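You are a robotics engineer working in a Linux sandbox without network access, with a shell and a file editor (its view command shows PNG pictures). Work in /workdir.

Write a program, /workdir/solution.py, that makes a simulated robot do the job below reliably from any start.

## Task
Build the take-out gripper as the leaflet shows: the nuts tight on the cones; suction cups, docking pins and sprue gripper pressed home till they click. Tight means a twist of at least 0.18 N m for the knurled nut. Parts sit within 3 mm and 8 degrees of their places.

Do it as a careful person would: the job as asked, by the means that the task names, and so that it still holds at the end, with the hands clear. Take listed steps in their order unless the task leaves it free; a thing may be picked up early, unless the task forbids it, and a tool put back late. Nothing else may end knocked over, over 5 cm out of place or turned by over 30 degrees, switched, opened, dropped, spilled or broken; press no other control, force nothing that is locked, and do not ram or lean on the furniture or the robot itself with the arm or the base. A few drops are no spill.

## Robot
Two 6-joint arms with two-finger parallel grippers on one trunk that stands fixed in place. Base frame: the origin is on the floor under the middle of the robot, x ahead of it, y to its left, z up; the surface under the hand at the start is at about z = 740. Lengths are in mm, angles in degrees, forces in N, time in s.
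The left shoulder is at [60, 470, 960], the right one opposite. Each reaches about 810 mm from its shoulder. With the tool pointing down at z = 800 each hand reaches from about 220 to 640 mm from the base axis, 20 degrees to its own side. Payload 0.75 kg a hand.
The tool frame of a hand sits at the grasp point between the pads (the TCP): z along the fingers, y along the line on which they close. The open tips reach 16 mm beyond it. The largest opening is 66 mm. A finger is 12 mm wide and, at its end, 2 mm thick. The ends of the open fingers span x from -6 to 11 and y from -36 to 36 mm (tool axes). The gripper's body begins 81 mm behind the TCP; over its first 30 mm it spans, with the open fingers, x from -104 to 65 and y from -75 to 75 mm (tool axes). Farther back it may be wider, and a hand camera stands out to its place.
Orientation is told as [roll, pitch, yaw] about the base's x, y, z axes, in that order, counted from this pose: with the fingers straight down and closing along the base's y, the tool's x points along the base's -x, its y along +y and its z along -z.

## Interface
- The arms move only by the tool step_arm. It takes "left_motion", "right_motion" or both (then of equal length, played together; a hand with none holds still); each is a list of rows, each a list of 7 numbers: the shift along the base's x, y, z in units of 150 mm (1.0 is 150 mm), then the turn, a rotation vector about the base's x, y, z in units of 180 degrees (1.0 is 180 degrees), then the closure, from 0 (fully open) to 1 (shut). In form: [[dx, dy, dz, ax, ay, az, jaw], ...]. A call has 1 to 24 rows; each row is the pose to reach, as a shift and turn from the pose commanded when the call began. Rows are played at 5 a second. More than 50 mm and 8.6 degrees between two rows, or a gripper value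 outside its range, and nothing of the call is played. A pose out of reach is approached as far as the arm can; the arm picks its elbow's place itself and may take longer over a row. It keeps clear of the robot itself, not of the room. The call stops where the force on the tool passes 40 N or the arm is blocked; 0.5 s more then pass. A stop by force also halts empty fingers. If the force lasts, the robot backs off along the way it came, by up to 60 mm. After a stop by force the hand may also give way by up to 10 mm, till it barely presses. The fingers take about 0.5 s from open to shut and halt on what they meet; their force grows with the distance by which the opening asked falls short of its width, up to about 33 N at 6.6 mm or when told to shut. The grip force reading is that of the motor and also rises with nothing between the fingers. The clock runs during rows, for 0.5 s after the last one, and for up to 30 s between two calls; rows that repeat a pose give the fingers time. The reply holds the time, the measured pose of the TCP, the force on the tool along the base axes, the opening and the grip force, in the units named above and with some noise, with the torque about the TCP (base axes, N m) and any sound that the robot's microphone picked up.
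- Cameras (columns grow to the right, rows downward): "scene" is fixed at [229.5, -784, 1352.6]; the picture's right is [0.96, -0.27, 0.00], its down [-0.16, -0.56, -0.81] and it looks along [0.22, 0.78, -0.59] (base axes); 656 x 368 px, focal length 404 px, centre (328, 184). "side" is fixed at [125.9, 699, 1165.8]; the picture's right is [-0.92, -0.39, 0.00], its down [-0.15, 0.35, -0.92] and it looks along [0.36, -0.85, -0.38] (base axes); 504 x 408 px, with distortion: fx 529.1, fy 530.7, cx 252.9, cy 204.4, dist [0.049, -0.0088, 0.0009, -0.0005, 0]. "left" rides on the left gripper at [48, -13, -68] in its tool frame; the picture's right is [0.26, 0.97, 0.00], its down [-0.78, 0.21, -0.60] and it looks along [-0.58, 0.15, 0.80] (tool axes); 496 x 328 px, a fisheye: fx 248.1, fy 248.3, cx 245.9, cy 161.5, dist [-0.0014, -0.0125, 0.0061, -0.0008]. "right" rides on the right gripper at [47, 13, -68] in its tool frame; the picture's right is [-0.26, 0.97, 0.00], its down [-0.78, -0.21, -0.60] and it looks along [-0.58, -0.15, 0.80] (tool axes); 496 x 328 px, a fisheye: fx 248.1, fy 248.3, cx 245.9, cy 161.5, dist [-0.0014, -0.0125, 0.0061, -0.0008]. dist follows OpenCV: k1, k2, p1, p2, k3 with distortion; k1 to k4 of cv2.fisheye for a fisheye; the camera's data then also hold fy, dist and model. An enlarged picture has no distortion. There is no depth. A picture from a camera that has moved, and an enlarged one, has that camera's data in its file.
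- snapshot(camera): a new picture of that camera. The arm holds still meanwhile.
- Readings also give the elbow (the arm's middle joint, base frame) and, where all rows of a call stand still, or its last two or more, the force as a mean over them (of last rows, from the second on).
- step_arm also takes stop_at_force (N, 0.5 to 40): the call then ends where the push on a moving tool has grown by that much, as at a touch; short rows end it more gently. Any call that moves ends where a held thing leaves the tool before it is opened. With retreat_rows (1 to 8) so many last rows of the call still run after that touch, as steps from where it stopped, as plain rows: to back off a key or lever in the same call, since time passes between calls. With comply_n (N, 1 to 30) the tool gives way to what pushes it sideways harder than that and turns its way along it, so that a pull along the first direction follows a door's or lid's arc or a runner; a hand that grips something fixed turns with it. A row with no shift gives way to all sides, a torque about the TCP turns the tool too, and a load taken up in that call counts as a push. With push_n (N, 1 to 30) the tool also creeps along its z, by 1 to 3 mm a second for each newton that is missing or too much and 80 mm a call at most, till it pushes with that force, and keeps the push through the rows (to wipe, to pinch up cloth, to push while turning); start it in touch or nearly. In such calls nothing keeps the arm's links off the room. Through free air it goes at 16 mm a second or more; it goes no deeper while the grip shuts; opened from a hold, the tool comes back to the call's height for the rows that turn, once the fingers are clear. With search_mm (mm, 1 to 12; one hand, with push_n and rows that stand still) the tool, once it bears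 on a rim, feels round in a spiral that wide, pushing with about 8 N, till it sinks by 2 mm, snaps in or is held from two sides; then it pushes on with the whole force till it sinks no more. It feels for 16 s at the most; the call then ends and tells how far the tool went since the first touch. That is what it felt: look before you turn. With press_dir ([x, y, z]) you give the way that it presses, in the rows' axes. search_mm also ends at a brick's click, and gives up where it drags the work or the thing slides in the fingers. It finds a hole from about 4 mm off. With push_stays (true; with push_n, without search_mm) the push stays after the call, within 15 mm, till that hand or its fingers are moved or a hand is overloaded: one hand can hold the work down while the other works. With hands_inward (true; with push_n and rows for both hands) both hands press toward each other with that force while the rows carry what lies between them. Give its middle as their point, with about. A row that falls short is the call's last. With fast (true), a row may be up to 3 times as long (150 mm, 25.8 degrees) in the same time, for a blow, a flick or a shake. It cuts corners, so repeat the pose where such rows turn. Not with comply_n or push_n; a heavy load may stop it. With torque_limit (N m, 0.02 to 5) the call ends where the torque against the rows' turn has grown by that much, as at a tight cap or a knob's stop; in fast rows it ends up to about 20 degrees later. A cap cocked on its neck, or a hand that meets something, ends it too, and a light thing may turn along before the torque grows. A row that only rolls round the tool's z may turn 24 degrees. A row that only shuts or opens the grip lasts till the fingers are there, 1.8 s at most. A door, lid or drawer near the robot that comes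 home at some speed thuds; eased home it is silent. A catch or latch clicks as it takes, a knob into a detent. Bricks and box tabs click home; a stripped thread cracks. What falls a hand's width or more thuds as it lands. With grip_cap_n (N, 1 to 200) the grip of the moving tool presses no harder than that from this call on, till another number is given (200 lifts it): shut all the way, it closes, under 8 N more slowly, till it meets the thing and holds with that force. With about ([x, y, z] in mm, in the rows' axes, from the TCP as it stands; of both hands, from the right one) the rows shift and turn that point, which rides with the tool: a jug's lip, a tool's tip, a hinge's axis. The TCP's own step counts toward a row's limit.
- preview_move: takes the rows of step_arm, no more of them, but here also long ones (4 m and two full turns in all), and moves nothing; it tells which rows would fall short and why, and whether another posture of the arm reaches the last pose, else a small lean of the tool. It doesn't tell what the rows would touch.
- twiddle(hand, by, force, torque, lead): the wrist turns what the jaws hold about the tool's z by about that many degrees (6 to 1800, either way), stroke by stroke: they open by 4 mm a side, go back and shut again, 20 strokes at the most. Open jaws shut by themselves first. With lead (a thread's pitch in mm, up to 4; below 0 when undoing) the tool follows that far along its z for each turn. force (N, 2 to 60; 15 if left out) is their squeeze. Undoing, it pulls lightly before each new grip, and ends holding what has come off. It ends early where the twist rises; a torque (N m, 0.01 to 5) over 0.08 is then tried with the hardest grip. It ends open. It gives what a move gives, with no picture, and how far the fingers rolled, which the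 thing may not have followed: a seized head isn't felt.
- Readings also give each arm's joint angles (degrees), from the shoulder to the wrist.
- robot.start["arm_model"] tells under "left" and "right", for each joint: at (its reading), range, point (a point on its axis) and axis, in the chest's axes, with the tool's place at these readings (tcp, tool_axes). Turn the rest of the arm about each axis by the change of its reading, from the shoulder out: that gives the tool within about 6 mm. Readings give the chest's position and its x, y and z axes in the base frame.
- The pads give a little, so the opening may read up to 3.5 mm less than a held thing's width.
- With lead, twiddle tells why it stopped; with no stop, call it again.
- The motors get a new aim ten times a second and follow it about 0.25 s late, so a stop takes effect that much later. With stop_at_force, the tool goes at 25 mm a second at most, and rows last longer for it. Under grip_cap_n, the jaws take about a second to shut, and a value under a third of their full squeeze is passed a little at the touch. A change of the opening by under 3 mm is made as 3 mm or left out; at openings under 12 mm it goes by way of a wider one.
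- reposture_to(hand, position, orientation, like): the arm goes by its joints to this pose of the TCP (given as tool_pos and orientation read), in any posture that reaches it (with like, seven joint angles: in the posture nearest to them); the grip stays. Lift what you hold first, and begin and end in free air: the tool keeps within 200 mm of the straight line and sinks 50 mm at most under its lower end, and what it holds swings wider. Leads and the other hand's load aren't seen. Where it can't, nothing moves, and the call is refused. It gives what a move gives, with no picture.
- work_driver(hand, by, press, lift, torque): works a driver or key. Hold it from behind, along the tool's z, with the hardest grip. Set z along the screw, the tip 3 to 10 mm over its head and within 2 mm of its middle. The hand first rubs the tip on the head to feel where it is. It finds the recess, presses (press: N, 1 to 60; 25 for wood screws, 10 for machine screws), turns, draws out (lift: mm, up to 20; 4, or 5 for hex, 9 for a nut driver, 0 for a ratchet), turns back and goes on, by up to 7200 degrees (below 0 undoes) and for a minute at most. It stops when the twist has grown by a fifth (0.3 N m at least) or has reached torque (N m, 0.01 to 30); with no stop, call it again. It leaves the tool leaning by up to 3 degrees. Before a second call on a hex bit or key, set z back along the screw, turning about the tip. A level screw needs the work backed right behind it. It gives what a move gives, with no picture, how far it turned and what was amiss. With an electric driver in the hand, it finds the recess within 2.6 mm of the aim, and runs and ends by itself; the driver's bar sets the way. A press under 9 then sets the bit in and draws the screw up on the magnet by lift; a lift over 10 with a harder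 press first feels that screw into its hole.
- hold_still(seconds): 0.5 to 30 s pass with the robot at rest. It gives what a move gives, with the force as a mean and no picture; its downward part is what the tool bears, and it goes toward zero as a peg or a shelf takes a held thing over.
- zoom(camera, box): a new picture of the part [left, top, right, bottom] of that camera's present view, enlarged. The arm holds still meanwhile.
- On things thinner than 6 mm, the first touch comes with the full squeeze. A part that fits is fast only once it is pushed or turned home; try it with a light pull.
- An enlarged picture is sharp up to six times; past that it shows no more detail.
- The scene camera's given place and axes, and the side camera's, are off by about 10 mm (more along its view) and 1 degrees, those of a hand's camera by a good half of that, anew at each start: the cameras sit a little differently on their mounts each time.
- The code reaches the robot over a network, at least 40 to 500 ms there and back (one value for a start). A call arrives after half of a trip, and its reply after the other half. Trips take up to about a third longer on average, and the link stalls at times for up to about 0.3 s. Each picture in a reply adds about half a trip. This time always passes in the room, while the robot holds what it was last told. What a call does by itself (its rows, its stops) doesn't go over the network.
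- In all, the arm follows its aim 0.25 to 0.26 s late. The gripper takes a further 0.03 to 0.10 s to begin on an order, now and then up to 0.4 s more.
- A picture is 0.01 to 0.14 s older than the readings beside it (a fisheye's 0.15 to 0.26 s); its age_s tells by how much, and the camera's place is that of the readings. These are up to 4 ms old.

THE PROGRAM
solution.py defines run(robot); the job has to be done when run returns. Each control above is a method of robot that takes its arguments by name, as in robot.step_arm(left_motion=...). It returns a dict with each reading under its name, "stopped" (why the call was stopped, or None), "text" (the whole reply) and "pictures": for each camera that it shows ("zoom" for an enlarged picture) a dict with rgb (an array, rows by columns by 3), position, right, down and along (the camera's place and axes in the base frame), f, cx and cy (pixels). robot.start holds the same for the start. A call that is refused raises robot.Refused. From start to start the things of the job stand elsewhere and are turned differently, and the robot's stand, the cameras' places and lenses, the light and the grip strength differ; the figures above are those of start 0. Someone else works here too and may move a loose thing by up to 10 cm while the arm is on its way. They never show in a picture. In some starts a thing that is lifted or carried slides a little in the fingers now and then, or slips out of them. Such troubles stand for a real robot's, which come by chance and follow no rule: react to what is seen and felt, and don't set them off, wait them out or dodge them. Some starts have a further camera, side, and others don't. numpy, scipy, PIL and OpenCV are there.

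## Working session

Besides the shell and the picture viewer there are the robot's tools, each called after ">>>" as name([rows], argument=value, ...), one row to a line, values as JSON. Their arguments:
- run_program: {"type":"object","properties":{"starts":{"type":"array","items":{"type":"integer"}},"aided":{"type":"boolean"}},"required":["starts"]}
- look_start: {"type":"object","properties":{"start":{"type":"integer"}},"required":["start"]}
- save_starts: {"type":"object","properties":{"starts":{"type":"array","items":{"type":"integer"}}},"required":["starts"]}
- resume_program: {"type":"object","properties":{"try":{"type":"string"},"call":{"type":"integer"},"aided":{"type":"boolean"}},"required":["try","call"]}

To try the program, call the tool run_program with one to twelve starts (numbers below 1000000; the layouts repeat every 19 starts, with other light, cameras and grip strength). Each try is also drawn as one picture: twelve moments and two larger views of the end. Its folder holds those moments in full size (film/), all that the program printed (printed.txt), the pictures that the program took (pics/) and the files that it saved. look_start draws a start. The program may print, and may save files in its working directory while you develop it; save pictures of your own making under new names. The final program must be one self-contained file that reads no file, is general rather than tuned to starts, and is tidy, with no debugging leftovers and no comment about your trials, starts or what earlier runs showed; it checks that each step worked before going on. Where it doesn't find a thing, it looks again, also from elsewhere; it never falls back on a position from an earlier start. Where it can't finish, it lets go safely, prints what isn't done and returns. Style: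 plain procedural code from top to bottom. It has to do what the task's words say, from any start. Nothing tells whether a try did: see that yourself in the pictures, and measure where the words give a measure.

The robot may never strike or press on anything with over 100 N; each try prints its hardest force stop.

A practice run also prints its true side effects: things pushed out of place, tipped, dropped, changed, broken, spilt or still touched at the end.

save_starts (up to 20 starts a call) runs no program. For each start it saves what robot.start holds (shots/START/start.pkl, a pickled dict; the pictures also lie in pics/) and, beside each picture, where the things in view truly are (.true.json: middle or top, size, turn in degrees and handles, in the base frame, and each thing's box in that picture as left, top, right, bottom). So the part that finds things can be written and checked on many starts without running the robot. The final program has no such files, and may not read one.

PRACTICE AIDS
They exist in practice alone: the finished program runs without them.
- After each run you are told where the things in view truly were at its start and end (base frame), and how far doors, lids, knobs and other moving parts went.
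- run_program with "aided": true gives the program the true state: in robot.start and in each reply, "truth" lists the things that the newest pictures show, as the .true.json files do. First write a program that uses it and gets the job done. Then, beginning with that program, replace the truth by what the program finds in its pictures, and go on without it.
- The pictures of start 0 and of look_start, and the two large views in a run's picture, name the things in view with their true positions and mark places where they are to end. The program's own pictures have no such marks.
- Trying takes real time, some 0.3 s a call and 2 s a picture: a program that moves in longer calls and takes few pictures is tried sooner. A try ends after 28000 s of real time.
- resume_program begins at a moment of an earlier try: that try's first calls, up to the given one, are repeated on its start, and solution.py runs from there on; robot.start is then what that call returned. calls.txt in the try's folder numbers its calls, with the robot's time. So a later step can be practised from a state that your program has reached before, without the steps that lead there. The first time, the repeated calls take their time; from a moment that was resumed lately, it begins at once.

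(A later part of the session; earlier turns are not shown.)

>>> run_program(starts=[1024,1025,1026,1027,1028,1029,1030,1031,1032,1033,1034,1035])

```text
start 1024: the program ran to its end; ended at 1484 s after 919 calls; force stops 0; side effects: none; picture: runs/035_start1024/film.png
truly, at the start (base frame, mm): stand-off cone middle [445.0, 372.0, 751.0], turned -178.0 degrees; stand-off cone middle [411.0, -152.0, 751.0], turned -99.0 degrees; stand-off cone middle [452.0, 283.0, 751.0], turned 50.0 degrees; stand-off cone middle [289.0, 243.0, 751.0], turned 149.0 degrees; knurled nut middle [512.0, -10.0, 747.0], turned 162.0 degrees; suction cup middle [304.0, -263.0, 753.0], turned -112.0 degrees; knurled nut middle [391.0, 327.0, 747.0], turned 47.0 degrees; suction cup middle [517.0, -69.0, 753.0], turned -107.0 degrees; knurled nut middle [291.0, 172.0, 747.0], turned -85.0 degrees; suction cup middle [342.0, -336.0, 753.0], turned -150.0 degrees; knurled nut middle [518.0, 102.0, 747.0], turned 42.0 degrees; suction cup middle [487.0, -128.0, 753.0], turned 46.0 degrees; docking pin middle [270.0, -90.0, 786.0], turned -90.0 degrees; docking pin middle [270.0, -150.0, 786.0], turned -90.0 degrees; sprue gripper middle [385.0, 121.0, 780.0], turned 115.0 degrees; leaflet middle [668.0, -24.0, 873.0], turned -90.0 degrees
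truly, at the end (base frame, mm): stand-off cone middle [447.0, 33.0, 801.0], turned 122.0 degrees; stand-off cone middle [447.0, -54.0, 801.0], turned -138.0 degrees; stand-off cone middle [363.0, -53.0, 801.0], turned 10.0 degrees; stand-off cone middle [363.0, 33.0, 801.0], turned 139.0 degrees; knurled nut middle [363.0, -54.0, 819.0], turned 44.0 degrees; suction cup middle [363.0, -53.0, 849.0], turned -41.0 degrees; knurled nut middle [447.0, -53.0, 819.0], turned -106.0 degrees; suction cup middle [447.0, -53.0, 849.0], turned 13.0 degrees; knurled nut middle [363.0, 34.0, 819.0], turned -100.0 degrees; suction cup middle [447.0, 34.0, 849.0], turned -34.0 degrees; knurled nut middle [447.0, 33.0, 819.0], turned -42.0 degrees; suction cup middle [363.0, 33.0, 849.0], turned 70.0 degrees; docking pin middle [406.0, 90.0, 819.0], turned -34.0 degrees; docking pin middle [405.0, -110.0, 819.0], turned -91.0 degrees; sprue gripper middle [405.0, -10.0, 818.0], turned 91.0 degrees
The take-out gripper is built.

start 1025: the program ran to its end; ended at 2462 s after 1325 calls; force stops 0; side effects: tg cup is still touched; picture: runs/035_start1025/film.png
truly, at the start (base frame, mm): stand-off cone middle [342.0, 87.0, 751.0], turned 31.0 degrees; stand-off cone middle [422.0, 37.0, 751.0], turned 107.0 degrees; stand-off cone middle [399.0, 184.0, 751.0], turned -103.0 degrees; stand-off cone middle [559.0, 195.0, 751.0], turned -160.0 degrees; knurled nut middle [422.0, 261.0, 747.0], turned -2.0 degrees; suction cup middle [598.0, -246.0, 753.0], turned 121.0 degrees; knurled nut middle [399.0, 407.0, 747.0], turned -130.0 degrees; suction cup middle [454.0, -196.0, 753.0], turned -36.0 degrees; knurled nut middle [494.0, 228.0, 747.0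], turned 122.0 degrees; suction cup middle [527.0, -315.0, 753.0], turned 64.0 degrees; knurled nut middle [495.0, 289.0, 747.0], turned 99.0 degrees; suction cup middle [550.0, -140.0, 753.0], turned -56.0 degrees; docking pin middle [370.0, -40.0, 786.0], turned -90.0 degrees; docking pin middle [370.0, -100.0, 786.0], turned -90.0 degrees; sprue gripper middle [502.0, -175.0, 780.0], turned -8.0 degrees
truly, at the end (base frame, mm): stand-off cone middle [547.0, -3.0, 801.0], turned 52.0 degrees; stand-off cone middle [463.0, -4.0, 801.0], turned 97.0 degrees; stand-off cone middle [463.0, 83.0, 801.0], turned -113.0 degrees; stand-off cone middle [547.0, 83.0, 801.0], turned -130.0 degrees; knurled nut middle [547.0, -4.0, 819.0], turned 69.0 degrees; suction cup middle [463.0, 83.0, 849.0], turned 108.0 degrees; knurled nut middle [463.0, 84.0, 819.0], turned 179.0 degrees; suction cup middle [356.0, 40.0, 790.0], turned -121.0 degrees; knurled nut middle [463.0, -4.0, 819.0], turned 85.0 degrees; suction cup middle [463.0, -3.0, 849.0], turned 122.0 degrees; knurled nut middle [547.0, 83.0, 819.0], turned 62.0 degrees; suction cup middle [547.0, -3.0, 849.0], turned -83.0 degrees; docking pin middle [370.0, -40.0, 786.0], turned -90.0 degrees; docking pin middle [370.0, -100.0, 786.0], turned -90.0 degrees; sprue gripper middle [505.0, 40.0, 818.0], turned -88.0 degrees; leaflet middle [740.0, 139.0, 873.0], turned -101.0 degrees
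Stopped: the cup would not go into its place.
The right hand could not be withdrawn: the cup would not go into its place.
Not done: 1 suction cup(s) to press home, 2 docking pin(s) to press home.

start 1026: the program ran to its end; ended at 1570 s after 899 calls; force stops 0; side effects: none; picture: runs/035_start1026/film.png
truly, at the start (base frame, mm): stand-off cone middle [544.0, -21.0, 751.0], turned 9.0 degrees; stand-off cone middle [269.0, -59.0, 751.0], turned -110.0 degrees; stand-off cone middle [339.0, -5.0, 751.0], turned 125.0 degrees; stand-off cone middle [447.0, 83.0, 751.0], turned 43.0 degrees; knurled nut middle [338.0, 92.0, 747.0], turned 1.0 degrees; suction cup middle [284.0, -378.0, 753.0], turned 76.0 degrees; knurled nut middle [489.0, 278.0, 747.0], turned -138.0 degrees; suction cup middle [441.0, -408.0, 753.0], turned -148.0 degrees; knurled nut middle [394.0, 240.0, 747.0], turned -170.0 degrees; suction cup middle [474.0, -216.0, 753.0], turned 97.0 degrees; knurled nut middle [377.0, -307.0, 747.0], turned -78.0 degrees; suction cup middle [547.0, -176.0, 753.0], turned 80.0 degrees; docking pin middle [320.0, -140.0, 786.0], turned -90.0 degrees; docking pin middle [320.0, -200.0, 786.0], turned -90.0 degrees; sprue gripper middle [388.0, -202.0, 780.0], turned -132.0 degrees
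truly, at the end (base frame, mm): stand-off cone middle [413.0, -17.0, 801.0], turned 107.0 degrees; stand-off cone middle [497.0, -104.0, 801.0], turned 20.0 degrees; stand-off cone middle [413.0, -103.0, 801.0], turned 146.0 degrees; stand-off cone middle [497.0, -16.0, 801.0], turned 63.0 degrees; knurled nut middle [497.0, -103.0, 819.0], turned -36.0 degrees; suction cup middle [497.0, -103.0, 849.0], turned -9.0 degrees; knurled nut middle [413.0, -16.0, 819.0], turned 160.0 degrees; suction cup middle [413.0, -17.0, 849.0], turned -108.0 degrees; knurled nut middle [497.0, -16.0, 819.0], turned -88.0 degrees; suction cup middle [497.0, -16.0, 849.0], turned 81.0 degrees; knurled nut middle [413.0, -103.0, 819.0], turned -86.0 degrees; suction cup middle [413.0, -103.0, 849.0], turned 146.0 degrees; docking pin middle [455.0, 40.0, 819.0], turned -128.0 degrees; docking pin middle [457.0, -159.0, 819.0], turned -102.0 degrees; sprue gripper middle [455.0, -60.0, 818.0], turned 91.0 degrees
The take-out gripper is built.

start 1027: the program ran to its end; ended at 1431 s after 874 calls; force stops 0; side effects: none; picture: runs/035_start1027/film.png
truly, at the start (base frame, mm): stand-off cone middle [251.0, 343.0, 751.0], turned 173.0 degrees; stand-off cone middle [388.0, 299.0, 751.0], turned 169.0 degrees; stand-off cone middle [315.0, 227.0, 751.0], turned 123.0 degrees; stand-off cone middle [456.0, 275.0, 751.0], turned 7.0 degrees; knurled nut middle [382.0, 448.0, 747.0], turned -163.0 degrees; suction cup middle [367.0, -71.0, 753.0], turned -23.0 degrees; knurled nut middle [505.0, 141.0, 747.0], turned -120.0 degrees; suction cup middle [510.0, -14.0, 753.0], turned 2.0 degrees; knurled nut middle [306.0, 343.0, 747.0], turned 57.0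 degrees; suction cup middle [442.0, -4.0, 753.0], turned 154.0 degrees; knurled nut middle [464.0, 379.0, 747.0], turned -118.0 degrees; suction cup middle [219.0, -33.0, 753.0], turned 49.0 degrees; docking pin middle [270.0, 60.0, 786.0], turned -90.0 degrees; docking pin middle [270.0, 0.0, 786.0], turned -90.0 degrees; sprue gripper middle [339.0, -165.0, 780.0], turned 59.0 degrees; leaflet middle [690.0, 75.0, 873.0], turned -95.0 degrees
truly, at the end (base frame, mm): stand-off cone middle [363.0, 183.0, 801.0], turned 163.0 degrees; stand-off cone middle [447.0, 96.0, 801.0], turned 37.0 degrees; stand-off cone middle [363.0, 96.0, 801.0], turned 72.0 degrees; stand-off cone middle [447.0, 183.0, 801.0], turned -16.0 degrees; knurled nut middle [447.0, 183.0, 819.0], turned 137.0 degrees; suction cup middle [447.0, 183.0, 849.0], turned 11.0 degrees; knurled nut middle [447.0, 96.0, 819.0], turned 135.0 degrees; suction cup middle [447.0, 96.0, 849.0], turned -6.0 degrees; knurled nut middle [363.0, 96.0, 819.0], turned 1.0 degrees; suction cup middle [363.0, 96.0, 849.0], turned 135.0 degrees; knurled nut middle [363.0, 183.0, 819.0], turned 174.0 degrees; suction cup middle [363.0, 183.0, 849.0], turned 154.0 degrees; docking pin middle [406.0, 39.0, 819.0], turned -83.0 degrees; docking pin middle [406.0, 239.0, 819.0], turned -63.0 degrees; sprue gripper middle [405.0, 140.0, 818.0], turned -89.0 degrees
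The take-out gripper is built.

start 1028: the program ran to its end; ended at 1668 s after 846 calls; force stops 0; side effects: none; picture: runs/035_start1028/film.png
truly, at the start (base frame, mm): stand-off cone middle [494.0, 331.0, 751.0], turned 143.0 degrees; stand-off cone middle [287.0, 474.0, 751.0], turned 78.0 degrees; stand-off cone middle [552.0, 493.0, 751.0], turned -163.0 degrees; stand-off cone middle [518.0, 192.0, 751.0], turned 74.0 degrees; knurled nut middle [291.0, 416.0, 747.0], turned -50.0 degrees; suction cup middle [500.0, 47.0, 753.0], turned 91.0 degrees; knurled nut middle [283.0, 332.0, 747.0], turned 17.0 degrees; suction cup middle [308.0, 221.0, 753.0], turned -153.0 degrees; knurled nut middle [405.0, 306.0, 747.0], turned -48.0 degrees; suction cup middle [523.0, -188.0, 753.0], turned 103.0 degrees; knurled nut middle [520.0, 124.0, 747.0], turned -157.0 degrees; suction cup middle [408.0, -69.0, 753.0], turned -65.0 degrees; docking pin middle [270.0, 60.0, 786.0], turned -90.0 degrees; docking pin middle [270.0, 0.0, 786.0], turned -90.0 degrees; sprue gripper middle [343.0, -143.0, 780.0], turned 123.0 degrees; leaflet middle [679.0, 223.0, 873.0], turned -88.0 degrees
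truly, at the end (base frame, mm): stand-off cone middle [363.0, 183.0, 801.0], turned 122.0 degrees; stand-off cone middle [447.0, 183.0, 801.0], turned 5.0 degrees; stand-off cone middle [447.0, 96.0, 801.0], turned 146.0 degrees; stand-off cone middle [363.0, 96.0, 801.0], turned -166.0 degrees; knurled nut middle [363.0, 96.0, 819.0], turned -126.0 degrees; suction cup middle [447.0, 96.0, 849.0], turned -153.0 degrees; knurled nut middle [447.0, 183.0, 819.0], turned -12.0 degrees; suction cup middle [447.0, 183.0, 849.0], turned 175.0 degrees; knurled nut middle [447.0, 96.0, 819.0], turned -40.0 degrees; suction cup middle [363.0, 96.0, 849.0], turned 137.0 degrees; knurled nut middle [363.0, 183.0, 819.0], turned 165.0 degrees; suction cup middle [363.0, 183.0, 849.0], turned -42.0 degrees; docking pin middle [406.0, 38.0, 819.0], turned -82.0 degrees; docking pin middle [406.0, 239.0, 819.0], turned -43.0 degrees; sprue gripper middle [405.0, 140.0, 818.0], turned -93.0 degrees
The take-out gripper is built.

start 1029: the program ran to its end; ended at 1913 s after 1004 calls; force stops 0; side effects: none; picture: runs/035_start1029/film.png
truly, at the start (base frame, mm): stand-off cone middle [412.0, 290.0, 751.0], turned 104.0 degrees; stand-off cone middle [392.0, -89.0, 751.0], turned 42.0 degrees; stand-off cone middle [659.0, 273.0, 751.0], turned 78.0 degrees; stand-off cone middle [614.0, 63.0, 751.0], turned -69.0 degrees; knurled nut middle [401.0, 201.0, 747.0], turned -132.0 degrees; suction cup middle [461.0, -209.0, 753.0], turned 97.0 degrees; knurled nut middle [416.0, 44.0, 747.0], turned 92.0 degrees; suction cup middle [484.0, -371.0, 753.0], turned 27.0 degrees; knurled nut middle [347.0, -9.0, 747.0], turned -147.0 degrees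; suction cup middle [320.0, -113.0, 753.0], turned 120.0 degrees; knurled nut middle [564.0, 158.0, 747.0], turned 67.0 degrees; suction cup middle [618.0, -141.0, 753.0], turned 150.0 degrees; docking pin middle [370.0, -140.0, 786.0], turned -90.0 degrees; docking pin middle [370.0, -200.0, 786.0], turned -90.0 degrees; sprue gripper middle [641.0, -278.0, 780.0], turned 104.0 degrees
truly, at the end (base frame, mm): stand-off cone middle [547.0, -17.0, 801.0], turned -106.0 degrees; stand-off cone middle [547.0, -104.0, 801.0], turned 170.0 degrees; stand-off cone middle [463.0, -17.0, 801.0], turned 48.0 degrees; stand-off cone middle [463.0, -104.0, 801.0], turned -49.0 degrees; knurled nut middle [547.0, -17.0, 819.0], turned -40.0 degrees; suction cup middle [463.0, -17.0, 849.0], turned 81.0 degrees; knurled nut middle [547.0, -104.0, 819.0], turned 103.0 degrees; suction cup middle [463.0, -104.0, 849.0], turned 56.0 degrees; knurled nut middle [463.0, -104.0, 819.0], turned 150.0 degrees; suction cup middle [547.0, -17.0, 849.0], turned -135.0 degrees; knurled nut middle [463.0, -17.0, 819.0], turned 16.0 degrees; suction cup middle [547.0, -104.0, 849.0], turned 178.0 degrees; docking pin middle [505.0, 40.0, 819.0], turned -72.0 degrees; docking pin middle [505.0, -160.0, 819.0], turned -98.0 degrees; sprue gripper middle [505.0, -60.0, 818.0], turned 89.0 degrees
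The take-out gripper is built.

start 1030: the program ran to its end; ended at 1811 s after 934 calls; force stops 0; side effects: none; picture: runs/035_start1030/film.png
truly, at the start (base frame, mm): stand-off cone middle [458.0, 188.0, 751.0], turned 76.0 degrees; stand-off cone middle [264.0, 92.0, 751.0], turned -52.0 degrees; stand-off cone middle [381.0, 213.0, 751.0], turned -10.0 degrees; stand-off cone middle [600.0, 185.0, 751.0], turned -89.0 degrees; knurled nut middle [357.0, 131.0, 747.0], turned 118.0 degrees; suction cup middle [356.0, -15.0, 753.0], turned 0.0 degrees; knurled nut middle [298.0, -3.0, 747.0], turned -54.0 degrees; suction cup middle [462.0, -386.0, 753.0], turned -97.0 degrees; knurled nut middle [412.0, 78.0, 747.0], turned -115.0 degrees; suction cup middle [534.0, -254.0, 753.0], turned 87.0 degrees; knurled nut middle [571.0, 4.0, 747.0], turned -172.0 degrees; suction cup middle [376.0, -339.0, 753.0], turned 142.0 degrees; docking pin middle [320.0, -140.0, 786.0], turned -90.0 degrees; docking pin middle [320.0, -200.0, 786.0], turned -90.0 degrees; sprue gripper middle [472.0, -292.0, 780.0], turned -98.0 degrees; leaflet middle [748.0, -104.0, 873.0], turned -84.0 degrees
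truly, at the end (base frame, mm): stand-off cone middle [413.0, -104.0, 801.0], turned -60.0 degrees; stand-off cone middle [497.0, -104.0, 801.0], turned -133.0 degrees; stand-off cone middle [413.0, -17.0, 801.0], turned -20.0 degrees; stand-off cone middle [497.0, -17.0, 801.0], turned -120.0 degrees; knurled nut middle [497.0, -104.0, 819.0], turned 70.0 degrees; suction cup middle [413.0, -17.0, 849.0], turned 40.0 degrees; knurled nut middle [413.0, -104.0, 819.0], turned -129.0 degrees; suction cup middle [497.0, -104.0, 849.0], turned 10.0 degrees; knurled nut middle [413.0, -17.0, 819.0], turned -118.0 degrees; suction cup middle [497.0, -17.0, 849.0], turned 135.0 degrees; knurled nut middle [497.0, -17.0, 819.0], turned 152.0 degrees; suction cup middle [413.0, -104.0, 849.0], turned 171.0 degrees; docking pin middle [454.0, 39.0, 819.0], turned -50.0 degrees; docking pin middle [455.0, -160.0, 819.0], turned -87.0 degrees; sprue gripper middle [455.0, -60.0, 818.0], turned -88.0 degrees
The take-out gripper is built.

start 1031: the program ran to its end; ended at 1651 s after 926 calls; force stops 0; side effects: none; picture: runs/035_start1031/film.png
truly, at the start (base frame, mm): stand-off cone middle [474.0, 215.0, 751.0], turned 16.0 degrees; stand-off cone middle [424.0, 317.0, 751.0], turned -24.0 degrees; stand-off cone middle [353.0, 241.0, 751.0], turned 56.0 degrees; stand-off cone middle [331.0, 22.0, 751.0], turned 104.0 degrees; knurled nut middle [295.0, 93.0, 747.0], turned 128.0 degrees; suction cup middle [469.0, -330.0, 753.0], turned -94.0 degrees; knurled nut middle [383.0, 144.0, 747.0], turned 13.0 degrees; suction cup middle [519.0, -321.0, 753.0], turned -108.0 degrees; knurled nut middle [547.0, 173.0, 747.0], turned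 74.0 degrees; suction cup middle [495.0, -162.0, 753.0], turned 79.0 degrees; knurled nut middle [594.0, 88.0, 747.0], turned -180.0 degrees; suction cup middle [565.0, -38.0, 753.0], turned 126.0 degrees; docking pin middle [320.0, -90.0, 786.0], turned -90.0 degrees; docking pin middle [320.0, -150.0, 786.0], turned -90.0 degrees; sprue gripper middle [352.0, -251.0, 780.0], turned -70.0 degrees
truly, at the end (base frame, mm): stand-off cone middle [497.0, 33.0, 801.0], turned -5.0 degrees; stand-off cone middle [413.0, -54.0, 801.0], turned -4.0 degrees; stand-off cone middle [413.0, 33.0, 801.0], turned 156.0 degrees; stand-off cone middle [497.0, -53.0, 801.0], turned 94.0 degrees; knurled nut middle [497.0, -54.0, 819.0], turned 91.0 degrees; suction cup middle [413.0, -54.0, 849.0], turned -68.0 degrees; knurled nut middle [413.0, 33.0, 819.0], turned -167.0 degrees; suction cup middle [413.0, 33.0, 849.0], turned -66.0 degrees; knurled nut middle [497.0, 33.0, 819.0], turned 11.0 degrees; suction cup middle [497.0, 33.0, 849.0], turned 67.0 degrees; knurled nut middle [413.0, -54.0, 819.0], turned 136.0 degrees; suction cup middle [497.0, -54.0, 849.0], turned 86.0 degrees; docking pin middle [456.0, 89.0, 819.0], turned -67.0 degrees; docking pin middle [455.0, -110.0, 819.0], turned -101.0 degrees; sprue gripper middle [455.0, -10.0, 818.0], turned -89.0 degrees
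The take-out gripper is built.

start 1032: the program ran to its end; ended at 2078 s after 1009 calls; force stops 0; side effects: none; picture: runs/035_start1032/film.png
truly, at the start (base frame, mm): stand-off cone middle [360.0, 166.0, 751.0], turned 100.0 degrees; stand-off cone middle [457.0, -206.0, 751.0], turned 0.0 degrees; stand-off cone middle [206.0, 59.0, 751.0], turned 174.0 degrees; stand-off cone middle [457.0, -67.0, 751.0], turned 150.0 degrees; knurled nut middle [294.0, 247.0, 747.0], turned -146.0 degrees; suction cup middle [454.0, -425.0, 753.0], turned -175.0 degrees; knurled nut middle [471.0, 167.0, 747.0], turned -77.0 degrees; suction cup middle [312.0, -384.0, 753.0], turned 54.0 degrees; knurled nut middle [222.0, -35.0, 747.0], turned 8.0 degrees; suction cup middle [304.0, 26.0, 753.0], turned -1.0 degrees; knurled nut middle [222.0, 183.0, 747.0], turned -5.0 degrees; suction cup middle [273.0, -228.0, 753.0], turned 1.0 degrees; docking pin middle [220.0, -190.0, 786.0], turned -90.0 degrees; docking pin middle [220.0, -250.0, 786.0], turned -90.0 degrees; sprue gripper middle [371.0, -272.0, 780.0], turned -79.0 degrees; leaflet middle [641.0, -153.0, 873.0], turned -95.0 degrees
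truly, at the end (base frame, mm): stand-off cone middle [313.0, -67.0, 801.0], turned 80.0 degrees; stand-off cone middle [397.0, -154.0, 801.0], turned 40.0 degrees; stand-off cone middle [397.0, -67.0, 801.0], turned -65.0 degrees; stand-off cone middle [313.0, -154.0, 801.0], turned 15.0 degrees; knurled nut middle [397.0, -67.0, 819.0], turned -96.0 degrees; suction cup middle [397.0, -67.0, 849.0], turned -62.0 degrees; knurled nut middle [313.0, -67.0, 819.0], turned -134.0 degrees; suction cup middle [313.0, -154.0, 849.0], turned 75.0 degrees; knurled nut middle [397.0, -154.0, 819.0], turned -164.0 degrees; suction cup middle [313.0, -67.0, 849.0], turned 26.0 degrees; knurled nut middle [313.0, -154.0, 819.0], turned 80.0 degrees; suction cup middle [397.0, -154.0, 849.0], turned -9.0 degrees; docking pin middle [356.0, -209.0, 819.0], turned 138.0 degrees; docking pin middle [355.0, -9.0, 819.0], turned 149.0 degrees; sprue gripper middle [355.0, -110.0, 818.0], turned -88.0 degrees
The take-out gripper is built.

start 1033: the program ran to its end; ended at 2299 s after 1286 calls; force stops 0; side effects: none; picture: runs/035_start1033/film.png
truly, at the start (base frame, mm): stand-off cone middle [577.0, 243.0, 751.0], turned 127.0 degrees; stand-off cone middle [709.0, 384.0, 751.0], turned 117.0 degrees; stand-off cone middle [494.0, 273.0, 751.0], turned -32.0 degrees; stand-off cone middle [643.0, 139.0, 751.0], turned -12.0 degrees; knurled nut middle [457.0, 333.0, 747.0], turned 162.0 degrees; suction cup middle [625.0, -125.0, 753.0], turned 62.0 degrees; knurled nut middle [519.0, 365.0, 747.0], turned -180.0 degrees; suction cup middle [530.0, -81.0, 753.0], turned -85.0 degrees; knurled nut middle [551.0, 477.0, 747.0], turned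 -177.0 degrees; suction cup middle [571.0, -256.0, 753.0], turned 21.0 degrees; knurled nut middle [368.0, 10.0, 747.0], turned -72.0 degrees; suction cup middle [473.0, -178.0, 753.0], turned 98.0 degrees; docking pin middle [420.0, 10.0, 786.0], turned -90.0 degrees; docking pin middle [420.0, -50.0, 786.0], turned -90.0 degrees; sprue gripper middle [594.0, -58.0, 780.0], turned -167.0 degrees
truly, at the end (base frame, mm): stand-off cone middle [513.0, 47.0, 801.0], turned 166.0 degrees; stand-off cone middle [597.0, 134.0, 801.0], turned 66.0 degrees; stand-off cone middle [513.0, 133.0, 801.0], turned 78.0 degrees; stand-off cone middle [597.0, 47.0, 801.0], turned 63.0 degrees; knurled nut middle [513.0, 134.0, 819.0], turned 128.0 degrees; suction cup middle [513.0, 46.0, 849.0], turned 94.0 degrees; knurled nut middle [597.0, 46.0, 819.0], turned 0.0 degrees; suction cup middle [597.0, 46.0, 849.0], turned 146.0 degrees; knurled nut middle [513.0, 47.0, 819.0], turned 130.0 degrees; suction cup middle [597.0, 133.0, 849.0], turned -97.0 degrees; knurled nut middle [597.0, 133.0, 819.0], turned -85.0 degrees; suction cup middle [513.0, 133.0, 849.0], turned -69.0 degrees; docking pin middle [556.0, 190.0, 819.0], turned -68.0 degrees; docking pin middle [554.0, -9.0, 819.0], turned -60.0 degrees; sprue gripper middle [555.0, 90.0, 818.0], turned 91.0 degrees
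The take-out gripper is built.

start 1034: the program ran to its end; ended at 1568 s after 901 calls; force stops 0; side effects: none; picture: runs/035_start1034/film.png
truly, at the start (base frame, mm): stand-off cone middle [490.0, 152.0, 751.0], turned 1.0 degrees; stand-off cone middle [580.0, 208.0, 751.0], turned 108.0 degrees; stand-off cone middle [547.0, -39.0, 751.0], turned 152.0 degrees; stand-off cone middle [478.0, 59.0, 751.0], turned -4.0 degrees; knurled nut middle [332.0, 171.0, 747.0], turned 75.0 degrees; suction cup middle [570.0, -292.0, 753.0], turned -53.0 degrees; knurled nut middle [360.0, -38.0, 747.0], turned 35.0 degrees; suction cup middle [395.0, -362.0, 753.0], turned 84.0 degrees; knurled nut middle [407.0, 131.0, 747.0], turned -70.0 degrees; suction cup middle [514.0, -248.0, 753.0], turned 105.0 degrees; knurled nut middle [299.0, -110.0, 747.0], turned 45.0 degrees; suction cup middle [414.0, -308.0, 753.0], turned -146.0 degrees; docking pin middle [320.0, -190.0, 786.0], turned -90.0 degrees; docking pin middle [320.0, -250.0, 786.0], turned -90.0 degrees; sprue gripper middle [373.0, -102.0, 780.0], turned -147.0 degrees
truly, at the end (base frame, mm): stand-off cone middle [413.0, -153.0, 801.0], turned -88.0 degrees; stand-off cone middle [497.0, -67.0, 801.0], turned 149.0 degrees; stand-off cone middle [497.0, -154.0, 801.0], turned -177.0 degrees; stand-off cone middle [413.0, -66.0, 801.0], turned -33.0 degrees; knurled nut middle [497.0, -67.0, 819.0], turned 114.0 degrees; suction cup middle [413.0, -154.0, 849.0], turned -35.0 degrees; knurled nut middle [497.0, -154.0, 819.0], turned 61.0 degrees; suction cup middle [497.0, -154.0, 849.0], turned 102.0 degrees; knurled nut middle [413.0, -67.0, 819.0], turned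 -136.0 degrees; suction cup middle [497.0, -67.0, 849.0], turned 57.0 degrees; knurled nut middle [413.0, -154.0, 819.0], turned 0.0 degrees; suction cup middle [413.0, -67.0, 849.0], turned -118.0 degrees; docking pin middle [455.0, -10.0, 819.0], turned -110.0 degrees; docking pin middle [457.0, -209.0, 819.0], turned -98.0 degrees; sprue gripper middle [455.0, -110.0, 818.0], turned -89.0 degrees
The take-out gripper is built.

start 1035: the program ran to its end; ended at 2058 s after 1096 calls; force stops 0; side effects: none; picture: runs/035_start1035/film.png
truly, at the start (base frame, mm): stand-off cone middle [398.0, 73.0, 751.0], turned -40.0 degrees; stand-off cone middle [346.0, 161.0, 751.0], turned 7.0 degrees; stand-off cone middle [423.0, 359.0, 751.0], turned 72.0 degrees; stand-off cone middle [478.0, 189.0, 751.0], turned -124.0 degrees; knurled nut middle [597.0, -109.0, 747.0], turned -126.0 degrees; suction cup middle [351.0, -72.0, 753.0], turned 30.0 degrees; knurled nut middle [419.0, 135.0, 747.0], turned -11.0 degrees; suction cup middle [477.0, -398.0, 753.0], turned 16.0 degrees; knurled nut middle [408.0, 209.0, 747.0], turned -37.0 degrees; suction cup middle [467.0, -246.0, 753.0], turned -136.0 degrees; knurled nut middle [592.0, 101.0, 747.0], turned -130.0 degrees; suction cup middle [587.0, -193.0, 753.0], turned -101.0 degrees; docking pin middle [370.0, -140.0, 786.0], turned -90.0 degrees; docking pin middle [370.0, -200.0, 786.0], turned -90.0 degrees; sprue gripper middle [328.0, 62.0, 780.0], turned -106.0 degrees
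truly, at the end (base frame, mm): stand-off cone middle [547.0, -104.0, 801.0], turned 20.0 degrees; stand-off cone middle [547.0, -17.0, 801.0], turned 96.0 degrees; stand-off cone middle [463.0, -103.0, 801.0], turned -58.0 degrees; stand-off cone middle [463.0, -17.0, 801.0], turned -144.0 degrees; knurled nut middle [547.0, -103.0, 819.0], turned -112.0 degrees; suction cup middle [463.0, -17.0, 849.0], turned 50.0 degrees; knurled nut middle [463.0, -104.0, 819.0], turned 94.0 degrees; suction cup middle [463.0, -103.0, 849.0], turned 37.0 degrees; knurled nut middle [463.0, -16.0, 819.0], turned -121.0 degrees; suction cup middle [547.0, -104.0, 849.0], turned -139.0 degrees; knurled nut middle [547.0, -16.0, 819.0], turned -168.0 degrees; suction cup middle [547.0, -17.0, 849.0], turned -166.0 degrees; docking pin middle [505.0, 40.0, 819.0], turned -62.0 degrees; docking pin middle [505.0, -160.0, 819.0], turned -97.0 degrees; sprue gripper middle [505.0, -60.0, 818.0], turned -91.0 degrees
The take-out gripper is built.
```

```bash
cd /workdir && ls runs/035_start1025 && ls runs/035_start1025/pics | wc -l && ls runs/035_start1025/pics | tail -60 | tr '\n' ' ' && sed -n 335,530p src/e.py
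```

```text
calls.txt
film
film.png
pics
printed.txt
solution.py
552
674_zoom.json 674_zoom.png 678_zoom.json 678_zoom.png 700_zoom.json 700_zoom.png 713_zoom.json 713_zoom.png 727_zoom.json 727_zoom.png 740_zoom.json 740_zoom.png 754_zoom.json 754_zoom.png 767_zoom.json 767_zoom.png 781_zoom.json 781_zoom.png 794_zoom.json 794_zoom.png 800_zoom.json 800_zoom.png 813_zoom.json 813_zoom.png 817_zoom.json 817_zoom.png 829_zoom.json 829_zoom.png 832_zoom.json 832_zoom.png 859_zoom.json 859_zoom.png 862_zoom.json 862_zoom.png 872_zoom.json 872_zoom.png 876_zoom.json 876_zoom.png 904_zoom.json 904_zoom.png 906_zoom.json 906_zoom.png 916_zoom.json 916_zoom.png 919_zoom.json 919_zoom.png 943_zoom.json 943_zoom.png 945_zoom.json 945_zoom.png 955_zoom.json 955_zoom.png 957_zoom.json 957_zoom.png 983_zoom.json 983_zoom.png 986_zoom.json 986_zoom.png 997_zoom.json 997_zoom.png def press_home(hand, point, floor, hardest):
    """Push straight down, harder and harder, till there is a click or a point of the tool has sunk to a floor point."""
    before = tool_point(hand, point)
    for _ in range(0, hardest, 4):
        here = tool_point(hand, point)
        if W.clicked or here[2] < floor[2]:
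            break
        nudge(hand, point, np.r_[0.5 * (floor - here)[:2], min(here[2] - before[2], 0.0)], push=4.0)
        before = here
        say(f'push {_ + 4} {tool_point(hand, point)[2] - W.plate[2]:.1f} {(floor - tool_point(hand, point))[:2]}', hand)  #D
    relax(hand)


def lead_in(hand, place, mouth):
    """Lower the held part onto its stud or into its hole, stirring it lightly on the rim; tells if it entered."""
    kind, foot = place.kind, W.arm[hand].grip.foot
    depth = min(ENTRY[kind] - place.point[2] + 1, 8 if kind in ("cone", "nut") else 14)
    W.clicked = False
    steer(hand, foot, mouth, 0.7)
    log('   aimed', tool_point(hand, foot) - mouth)  #D
    creep(hand, foot, mouth - 4 * UP, stride=2.0, force=1.5)
    for radius in (1.5, 2.5, 3.5, 4.5, 0):
        log(f'   entering {foot_height(hand):.1f} err', tool_point(hand, foot) - mouth, W.reply[hand + '_contact_force'], radius)  #D
        if foot_height(hand) < ENTRY[kind] - 3.2:
            creep(hand, foot, np.r_[(mouth + tool_point(hand, foot))[:2] / 2, mouth[2] - depth], stride=3.0)
            log(f'   sunk {foot_height(hand):.1f} err', tool_point(hand, foot) - mouth, W.reply[hand + '_contact_force'])  #D
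            return W.clicked or foot_height(hand) < ENTRY[kind] - 4.5
        if radius:
            stir(hand, foot, mouth, radius, 1.0)
    return False


def lead_home(hand, place, pose_at):
    """Take a part that has entered all the way down; tells whether it can be let go there."""
    kind, foot = place.kind, W.arm[hand].grip.foot
    if kind in ("cone", "nut"):
        end = THREAD_START if kind == "nut" else HOME[kind]
        glide(hand, *pose_at(end + 8), step=5, free=False)
        glide(hand, *pose_at(end - 1), step=3, free=False, rest=1)
        if foot_height(hand) > end + 1.5:
            nudge(hand, foot, 0 * UP, push=5.0)
        relax(hand)
        say(f'lowered {foot_height(hand):.1f}', hand, pose_at(end)[0])  #D
        return foot_height(hand) < end + 4
    p, R = pose_at(HOME[kind] - 3)
    press_home(hand, foot, p + R @ foot, 20 * place.final)
    return W.clicked or not place.final or (kind != "sprue" and foot_height(hand) < HOME[kind] + 5)


def press_on_top(part):
    """Push a part that sits in its place home with the shut fingertips."""
    hand, R = part.left_by
    top = place_pose(part.place)[0] + BULK[part.kind][1] * UP
    edge = FINGERTIP - (5.5 * np.clip(R[2, 0] / 0.2, -1, 1), 0, 0)
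    p, W.clicked = top - R @ edge, False
    use(hand)
    change_opening(hand, 0)
    travel(hand, *lifted(hand, p, R, 30))
    close_in(hand, p + 12 * UP, R, edge, 5.0)
    steer(hand, edge, top + 5 * UP, 1.0)
    creep(hand, edge, top - 10 * UP)
    press_home(hand, edge, top - 12 * UP, 24)
    rise(hand, 30)
    part.setbacks += 1
    height = height_in_place(confirm(hand, part), part)
    part.tight = W.clicked or (part.setbacks > 2 and height is not None and height < HOME[part.kind] + 1)
    if not part.tight:
        raise Trouble(f"a {part.kind} would not click home")


def let_go(hand, place):
    arm = W.arm[hand]
    part, arm.held = arm.held, None
    foot, part.R = place_pose(place)
    part.foot = np.r_[part.foot[:2], TABLE_Z + foot_over_floor(part.kind, part.R)] if place.on_table else foot
    part.foot[2] += (THREAD_START - HOME["nut"]) * (place.final and part.kind == "nut")
    p, R = true_pose(hand)
    if place.final:
        part.place, part.left_by, part.setbacks, part.stalls = place, (hand, R), 0, 0
        part.tight = part.kind == "cone" or (part.kind != "nut" and W.clicked)
    set_opening(hand, OPENING[part.kind])
    glide(hand, p + 12 * UP, R, step=6)
    rise(hand, max(top_of(part), 0 if place.on_table else W.plate[2] + STUD_HEIGHT) + 20 - p[2])
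    if place.final:
        confirm(hand, part)


def confirm(hand, part):
    """Make sure that a part is where it was left; gives the view that shows it."""
    view = look(hand)
    height_in_place(view, part)  #D
    for attempt in range(3):
        if attempt:
            poses = viewpoints(hand, part_points(part.kind, part.foot, part.R), 160)[4 * attempt - 4:]
            view = look_from(hand, poses[0]) if poses else view
        like = likeness(view, part.kind, part.foot, part.R)
        log('   confirm', round(like.seen, 2), round(like.inside, 2))  #D
        if like.seen > 0.3 and like.inside > 0.42:
            return view
    forget(part)
    raise Trouble(f"a {part.kind} did not stay in its place")


def set_down(hand, place, pose_at):
    """Leave the held part on the table."""
    foot = W.arm[hand].grip.foot
    close_in(hand, *pose_at(place.point[2] + 3), foot)
    creep(hand, foot, np.r_[tool_point(hand, foot)[:2], place_pose(place)[0][2] - 2], stride=1.5, force=2.5)
    say('set down', hand, pose_at(place.point[2])[0])  #D
    relax(hand)
    let_go(hand, place)


def put_back(hand):
    """Leave the held part where it was taken up."""
    arm = W.arm[hand]
    part, (p, R) = arm.held, arm.taken_at
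    travel(hand, *lifted(hand, p, R, 45))
    creep(hand, FINGERTIP, p + R @ FINGERTIP, force=2.5)
    relax(hand)
    arm.held = None
    forget(part)
    W.balks.append((p, R))
    set_opening(hand, OPENING[part.kind])
    rise(hand, 45)


def rate_placing(hand, place, least):
    """For each spin of the held part, how well it can be left at a place."""
    scores = with_room(rate_putting(hand, W.arm[hand].grip, place), least)
    if place.keyed:
        scores[np.arange(len(SPINS)) % (len(SPINS) // 2) > 0] = NEVER
    return scores


def put(hand, place):
    """Carry the held part to a place and leave it there."""
    arm = W.arm[hand]
    entry = place.point[2] + 12 if place.on_table else ENTRY[place.kind]
    spin, offset, feelers, doubts = None, np.zeros(3), list(FEELERS), 0

    def pose_at(height):
        foot, R = place_pose(place)
        return tool_pose(arm.grip, foot + offset + (height - place.point[2]) * UP, R @ SPINS[spin])

    def choose_spin():
        scores = rate_placing(hand, place, SCRAPING)
        if scores.max() == NEVER:
            raise Trouble(f"the {place.kind} can't be brought to its place as it is held")
        return spin if spin is not None and scores[spin] > scores.max() - 3 else scores.argmax()

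    for attempt in range(len(FEELERS) + 4):
        spin = choose_spin()
        hover = lifted(hand, *pose_at(entry), 24)
        if DROP(hand, hover): raise Trouble('dropped')  #D
        view = look_from(hand, hover)
        if not (arm.gap > 6 if place.on_table else grips_it(hand, place.kind)):
            raise Trouble(f"the {place.kind} is no longer held as it was")
        seen = None if place.on_table else sight_plate(view)
        sure = see_in_hand(view, 1.0 if attempt == 0 else 2.0)
        if spin != choose_spin() or norm(lifted(hand, *pose_at(entry), 24)[0] - hover[0]) > 10:
            continue
        if place.on_table:
            return set_down(hand, place, pose_at)
        doubts += not sure
        if not sure and doubts == 1:
            continue
        if not sure and place.kind not in ("cone", "nut"):
            arm.failures += 2
            raise Trouble(f"the {place.kind} can't be made out in the fingers")
        offset = np.r_[feelers.pop(0), 0.0]
        offset += 0.7 * seeming_shift(view, seen, place.point + (entry - place.point[2]) * UP) if seen else 0
        close_in(hand, *pose_at(entry + 4), arm.grip.foot)
        p, R = pose_at(entry)
        arm.at_place = place
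        if lead_in(hand, place, p + R @ arm.grip.foot) and lead_home(hand, place, pose_at):
            return let_go(hand, place)
        arm.at_place = None
        shot(arm.held.foot)  #D
        relax(hand)
        glide(hand, *pose_at(entry + 8), step=4, free=False)
        if not feelers:
            break
    raise Trouble(f"the {place.kind} would not go into its place")


def seeming_shift(view, seen, point):
    """How far from where the model has it a point of the plate appeared in a picture."""
    return view.p + view.R @ seen.R.T @ (point - seen.p) - on_plate(point)


def height_in_place(view, part):
    """The height of a mounted part's foot over the plate, or None where it can't be made out."""
    fit = fit_part(view, part.kind, part.foot, part.R, LEVEL, [0.5, 0.5, 4.0, FIXED, FIXED, FIXED], 5)
    like = fit and likeness(view, part.kind, fit.foot, fit.R)
    log('   in place', part.kind, fit and (fit.foot - on_plate(part.place.point), round(fit.edges.good.mean(), 2), fit.edges.good.sum(), round(like.inside, 2)), truth(part))  #D
```

View /workdir/runs/035_start1025/film.png

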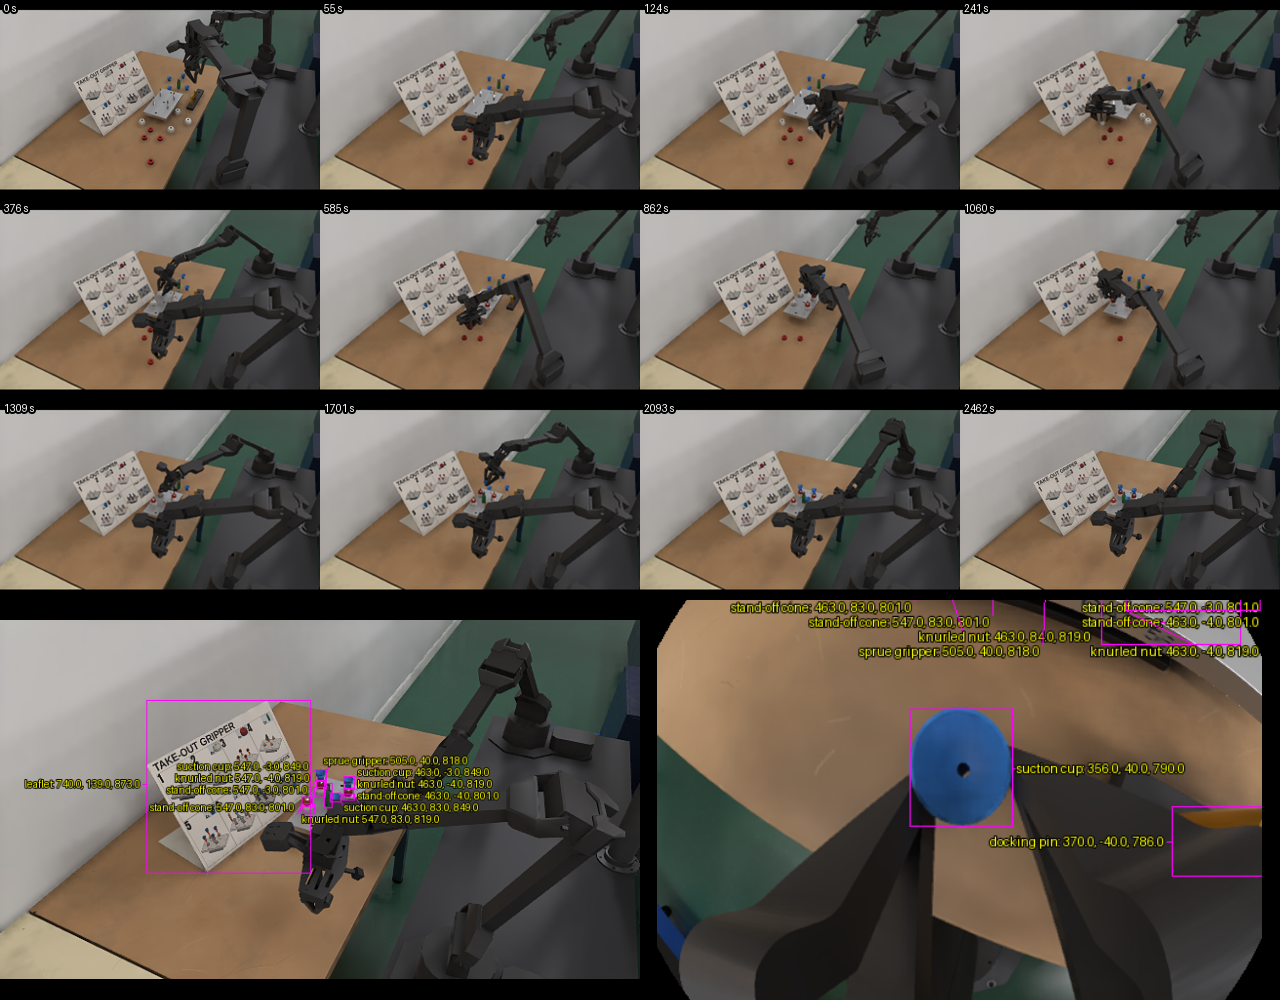

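```bash
cd /workdir && head -5 runs/035_start1025/calls.txt | cut -c1-250; wc -l runs/035_start1025/calls.txt; awk '$1+0>=1000' runs/035_start1025/calls.txt | cut -c1-110 | grep -n -i -E "zoom|stop|click|thud" | awk '{printf "%s | ", $0} NR%3==0{print ""}' | cut -c1-260 | head -20; ls runs/035_start1025/pics | grep png | sed 's/_zoom.png//' | sort -n | awk '$1>=930' | tr '\n' ' '; cat mont.py
```

```text
1 0.9 s reposture_to
2 1.9 s reposture_to
3 5.5 s step_arm
4 8.0 s step_arm
5 8.3 s zoom
1325 runs/035_start1025/calls.txt
2:1001 1996.9 s zoom | 4:1003 1999.4 s zoom | 6:1005 2001.5 s zoom | 
8:1007 2003.7 s zoom | 14:1013 2016.5 s zoom | 16:1015 2018.5 s zoom | 
18:1017 2020.4 s zoom | 20:1019 2022.8 s zoom | 22:1021 2024.7 s zoom | 
24:1023 2026.6 s zoom | 26:1025 2028.8 s zoom | 28:1027 2030.8 s zoom | 
30:1029 2033.0 s zoom | 32:1031 2035.3 s zoom | 38:1037 2047.5 s zoom | 
40:1039 2049.5 s zoom | 42:1041 2051.4 s zoom | 44:1043 2053.5 s zoom | 
46:1045 2055.4 s zoom | 48:1047 2057.4 s zoom | 50:1049 2059.4 s zoom | 
52:1051 2061.4 s zoom | 54:1053 2063.3 s zoom | 56:1055 2065.5 s zoom | 
62:1061 2080.8 s zoom | 64:1063 2083.0 s zoom | 66:1065 2085.0 s zoom | 
68:1067 2086.9 s zoom | 70:1069 2088.9 s zoom | 72:1071 2090.8 s zoom | 
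74:1073 2092.8 s zoom | 76:1075 2094.8 s zoom | 78:1077 2096.8 s zoom | 
80:1079 2098.7 s zoom | 86:1085 2113.7 s zoom | 88:1087 2115.9 s zoom | 
90:1089 2117.8 s zoom | 92:1091 2119.8 s zoom | 94:1093 2121.8 s zoom | 
96:1095 2123.8 s zoom | 98:1097 2125.7 s zoom | 100:1099 2127.6 s zoom | 
102:1101 2129.6 s zoom | 104:1103 2131.5 s zoom | 110:1109 2146.7 s zoom | 
112:1111 2148.6 s zoom | 114:1113 2150.6 s zoom | 116:1115 2152.5 s zoom | 
118:1117 2154.5 s zoom | 120:1119 2156.5 s zoom | 122:1121 2158.4 s zoom | 
124:1123 2160.4 s zoom | 126:1125 2162.4 s zoom | 128:1127 2164.3 s zoom | 
147:1146 2206.9 s zoom | 149:1148 2218.9 s zoom | 159:1158 2233.6 s zoom | 
168:1167 2262.2 s zoom | 170:1169 2264.3 s zoom | 172:1171 2266.5 s zoom | 
943 945 955 957 983 986 997 1005 1007 1009 1011 1013 1015 1017 1019 1021 1023 1029 1031 1033 1035 1037 1039 1041 1043 1045 1047 1053 1055 1058 1060 1062 1064 1066 1068 1070 1072 1078 1080 1082 1084 1086 1088 1090 1092 1094 1096 1102 1104 1106 1108 1110 1112 1114 1116 1118 1120 1126 1128 1130 1132 1134 1136 1139 1141 1143 1145 1151 1153 1155 1157 1159 1161 1163 1165 1167 1169 1175 1177 1179 1181 1183 1185 1187 1189 1191 1193 1213 1215 1225 1234 1236 1238 1240 1242 1244 1246 1248 1250 1252 1258 1260 1262 1264 1266 1268 1270 1272 1274 1276 1283 1285 1287 1289 1291 1293 1295 1297 1299 1301 1303 1305 1307 1309 1311 1313 1315 1317 1319 1321 1327 1329 1331 1333 1335 1337 1339 1341 1343 1345 1351 1353 1355 1357 1359 1361 1363 1365 1367 1369 1375 1377 1379 1381 1384 1386 1388 1390 1392 1394 import sys,cv2,numpy as np
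def mont(fs,out,cols=3,size=None,label=True):
    ims=[cv2.imread(f) if isinstance(f,str) else f for f in fs]
    if size: ims=[cv2.resize(i,(size,int(size*i.shape[0]/i.shape[1])),interpolation=cv2.INTER_AREA) for i in ims]
    H=max(i.shape[0] for i in ims);W=max(i.shape[1] for i in ims)
    o=[]
    for f,i in zip(fs,ims):
        i=cv2.copyMakeBorder(i,0,H-i.shape[0]+2,0,W-i.shape[1]+2,0)
        if label and isinstance(f,str): cv2.putText(i,f.split('/')[-1][:-4],(3,14),0,0.45,(0,255,255),1)
        o.append(i)
    while len(o)%cols:o.append(o[0]*0)
    cv2.imwrite(out,np.vstack([np.hstack(o[k:k+cols]) for k in range(0,len(o),cols)]))
if __name__=='__main__':
    mont(sys.argv[3:],'v/a.png',int(sys.argv[1]),int(sys.argv[2]) or None)
```

```bash
cd /workdir && P=runs/035_start1025/pics; ls $P | grep png | sed 's/_zoom.png//' | sort -n | awk '$1>=850 && $1<=1010' | tr '\n' ' '; python3 mont.py 5 330 $(for n in 943 945 955 957 983 986 997 1005 1007 1009 1011 1029 1031 1053 1055 1058 1060 1078 1080 1213 1215 1225 1234 1236 1394; do echo $P/${n}_zoom.png; done); sed -n 925,1002p runs/035_start1025/calls.txt | tr '\n' '|'; cat $P/1005_zoom.json
```

```text
859 862 872 876 904 906 916 919 943 945 955 957 983 986 997 1005 1007 1009 925 1885.5 s step_arm|926 1886.9 s step_arm|927 1888.1 s step_arm|928 1889.3 s step_arm|929 1890.6 s step_arm|930 1892.2 s step_arm|931 1893.6 s step_arm|932 1895.4 s step_arm|933 1895.7 s zoom|934 1896.9 s reposture_to|935 1898.2 s step_arm|936 1900.5 s step_arm|937 1901.4 s reposture_to|938 1910.8 s step_arm|939 1916.6 s step_arm|940 1920.7 s step_arm|941 1921.0 s zoom|942 1923.0 s step_arm|943 1923.2 s zoom|944 1925.2 s step_arm|945 1925.4 s zoom|946 1927.3 s step_arm|947 1927.5 s zoom|948 1929.3 s step_arm|949 1929.7 s zoom|950 1931.5 s step_arm|951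 1931.8 s zoom|952 1933.8 s step_arm|953 1934.0 s zoom|954 1936.0 s step_arm|955 1936.3 s zoom|956 1938.1 s step_arm|957 1938.3 s zoom|958 1940.4 s step_arm|959 1940.6 s zoom|960 1941.8 s reposture_to|961 1943.2 s step_arm|962 1945.4 s step_arm|963 1946.4 s reposture_to|964 1952.7 s step_arm|965 1953.0 s zoom|966 1954.6 s step_arm|967 1954.9 s zoom|968 1956.8 s step_arm|969 1957.1 s zoom|970 1959.0 s step_arm|971 1959.3 s zoom|972 1961.3 s step_arm|973 1961.7 s zoom|974 1963.3 s step_arm|975 1963.6 s zoom|976 1965.4 s step_arm|977 1965.7 s zoom|978 1967.6 s step_arm|979 1967.9 s zoom|980 1969.7 s step_arm|981 1970.0 s zoom|982 1971.9 s step_arm|983 1972.1 s zoom|984 1973.4 s reposture_to|985 1974.8 s step_arm|986 1977.1 s step_arm|987 1978.0 s reposture_to|988 1983.7 s step_arm|989 1984.0 s zoom|990 1985.7 s step_arm|991 1986.0 s zoom|992 1987.8 s step_arm|993 1988.1 s zoom|994 1990.0 s step_arm|995 1990.3 s zoom|996 1992.4 s step_arm|997 1992.6 s zoom|998 1994.5 s step_arm|999 1994.8 s zoom|1000 1996.7 s step_arm|1001 1996.9 s zoom|1002 1999.1 s step_arm|{"position": [330.3, 33.1, 880.4], "right": [0.5319, -0.8347, -0.1428], "down": [-0.8467, -0.5211, -0.1073], "along": [0.015, 0.178, -0.984], "f": 232.6, "cx": 249.8, "cy": 309.1, "age_s": 0.175}
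```

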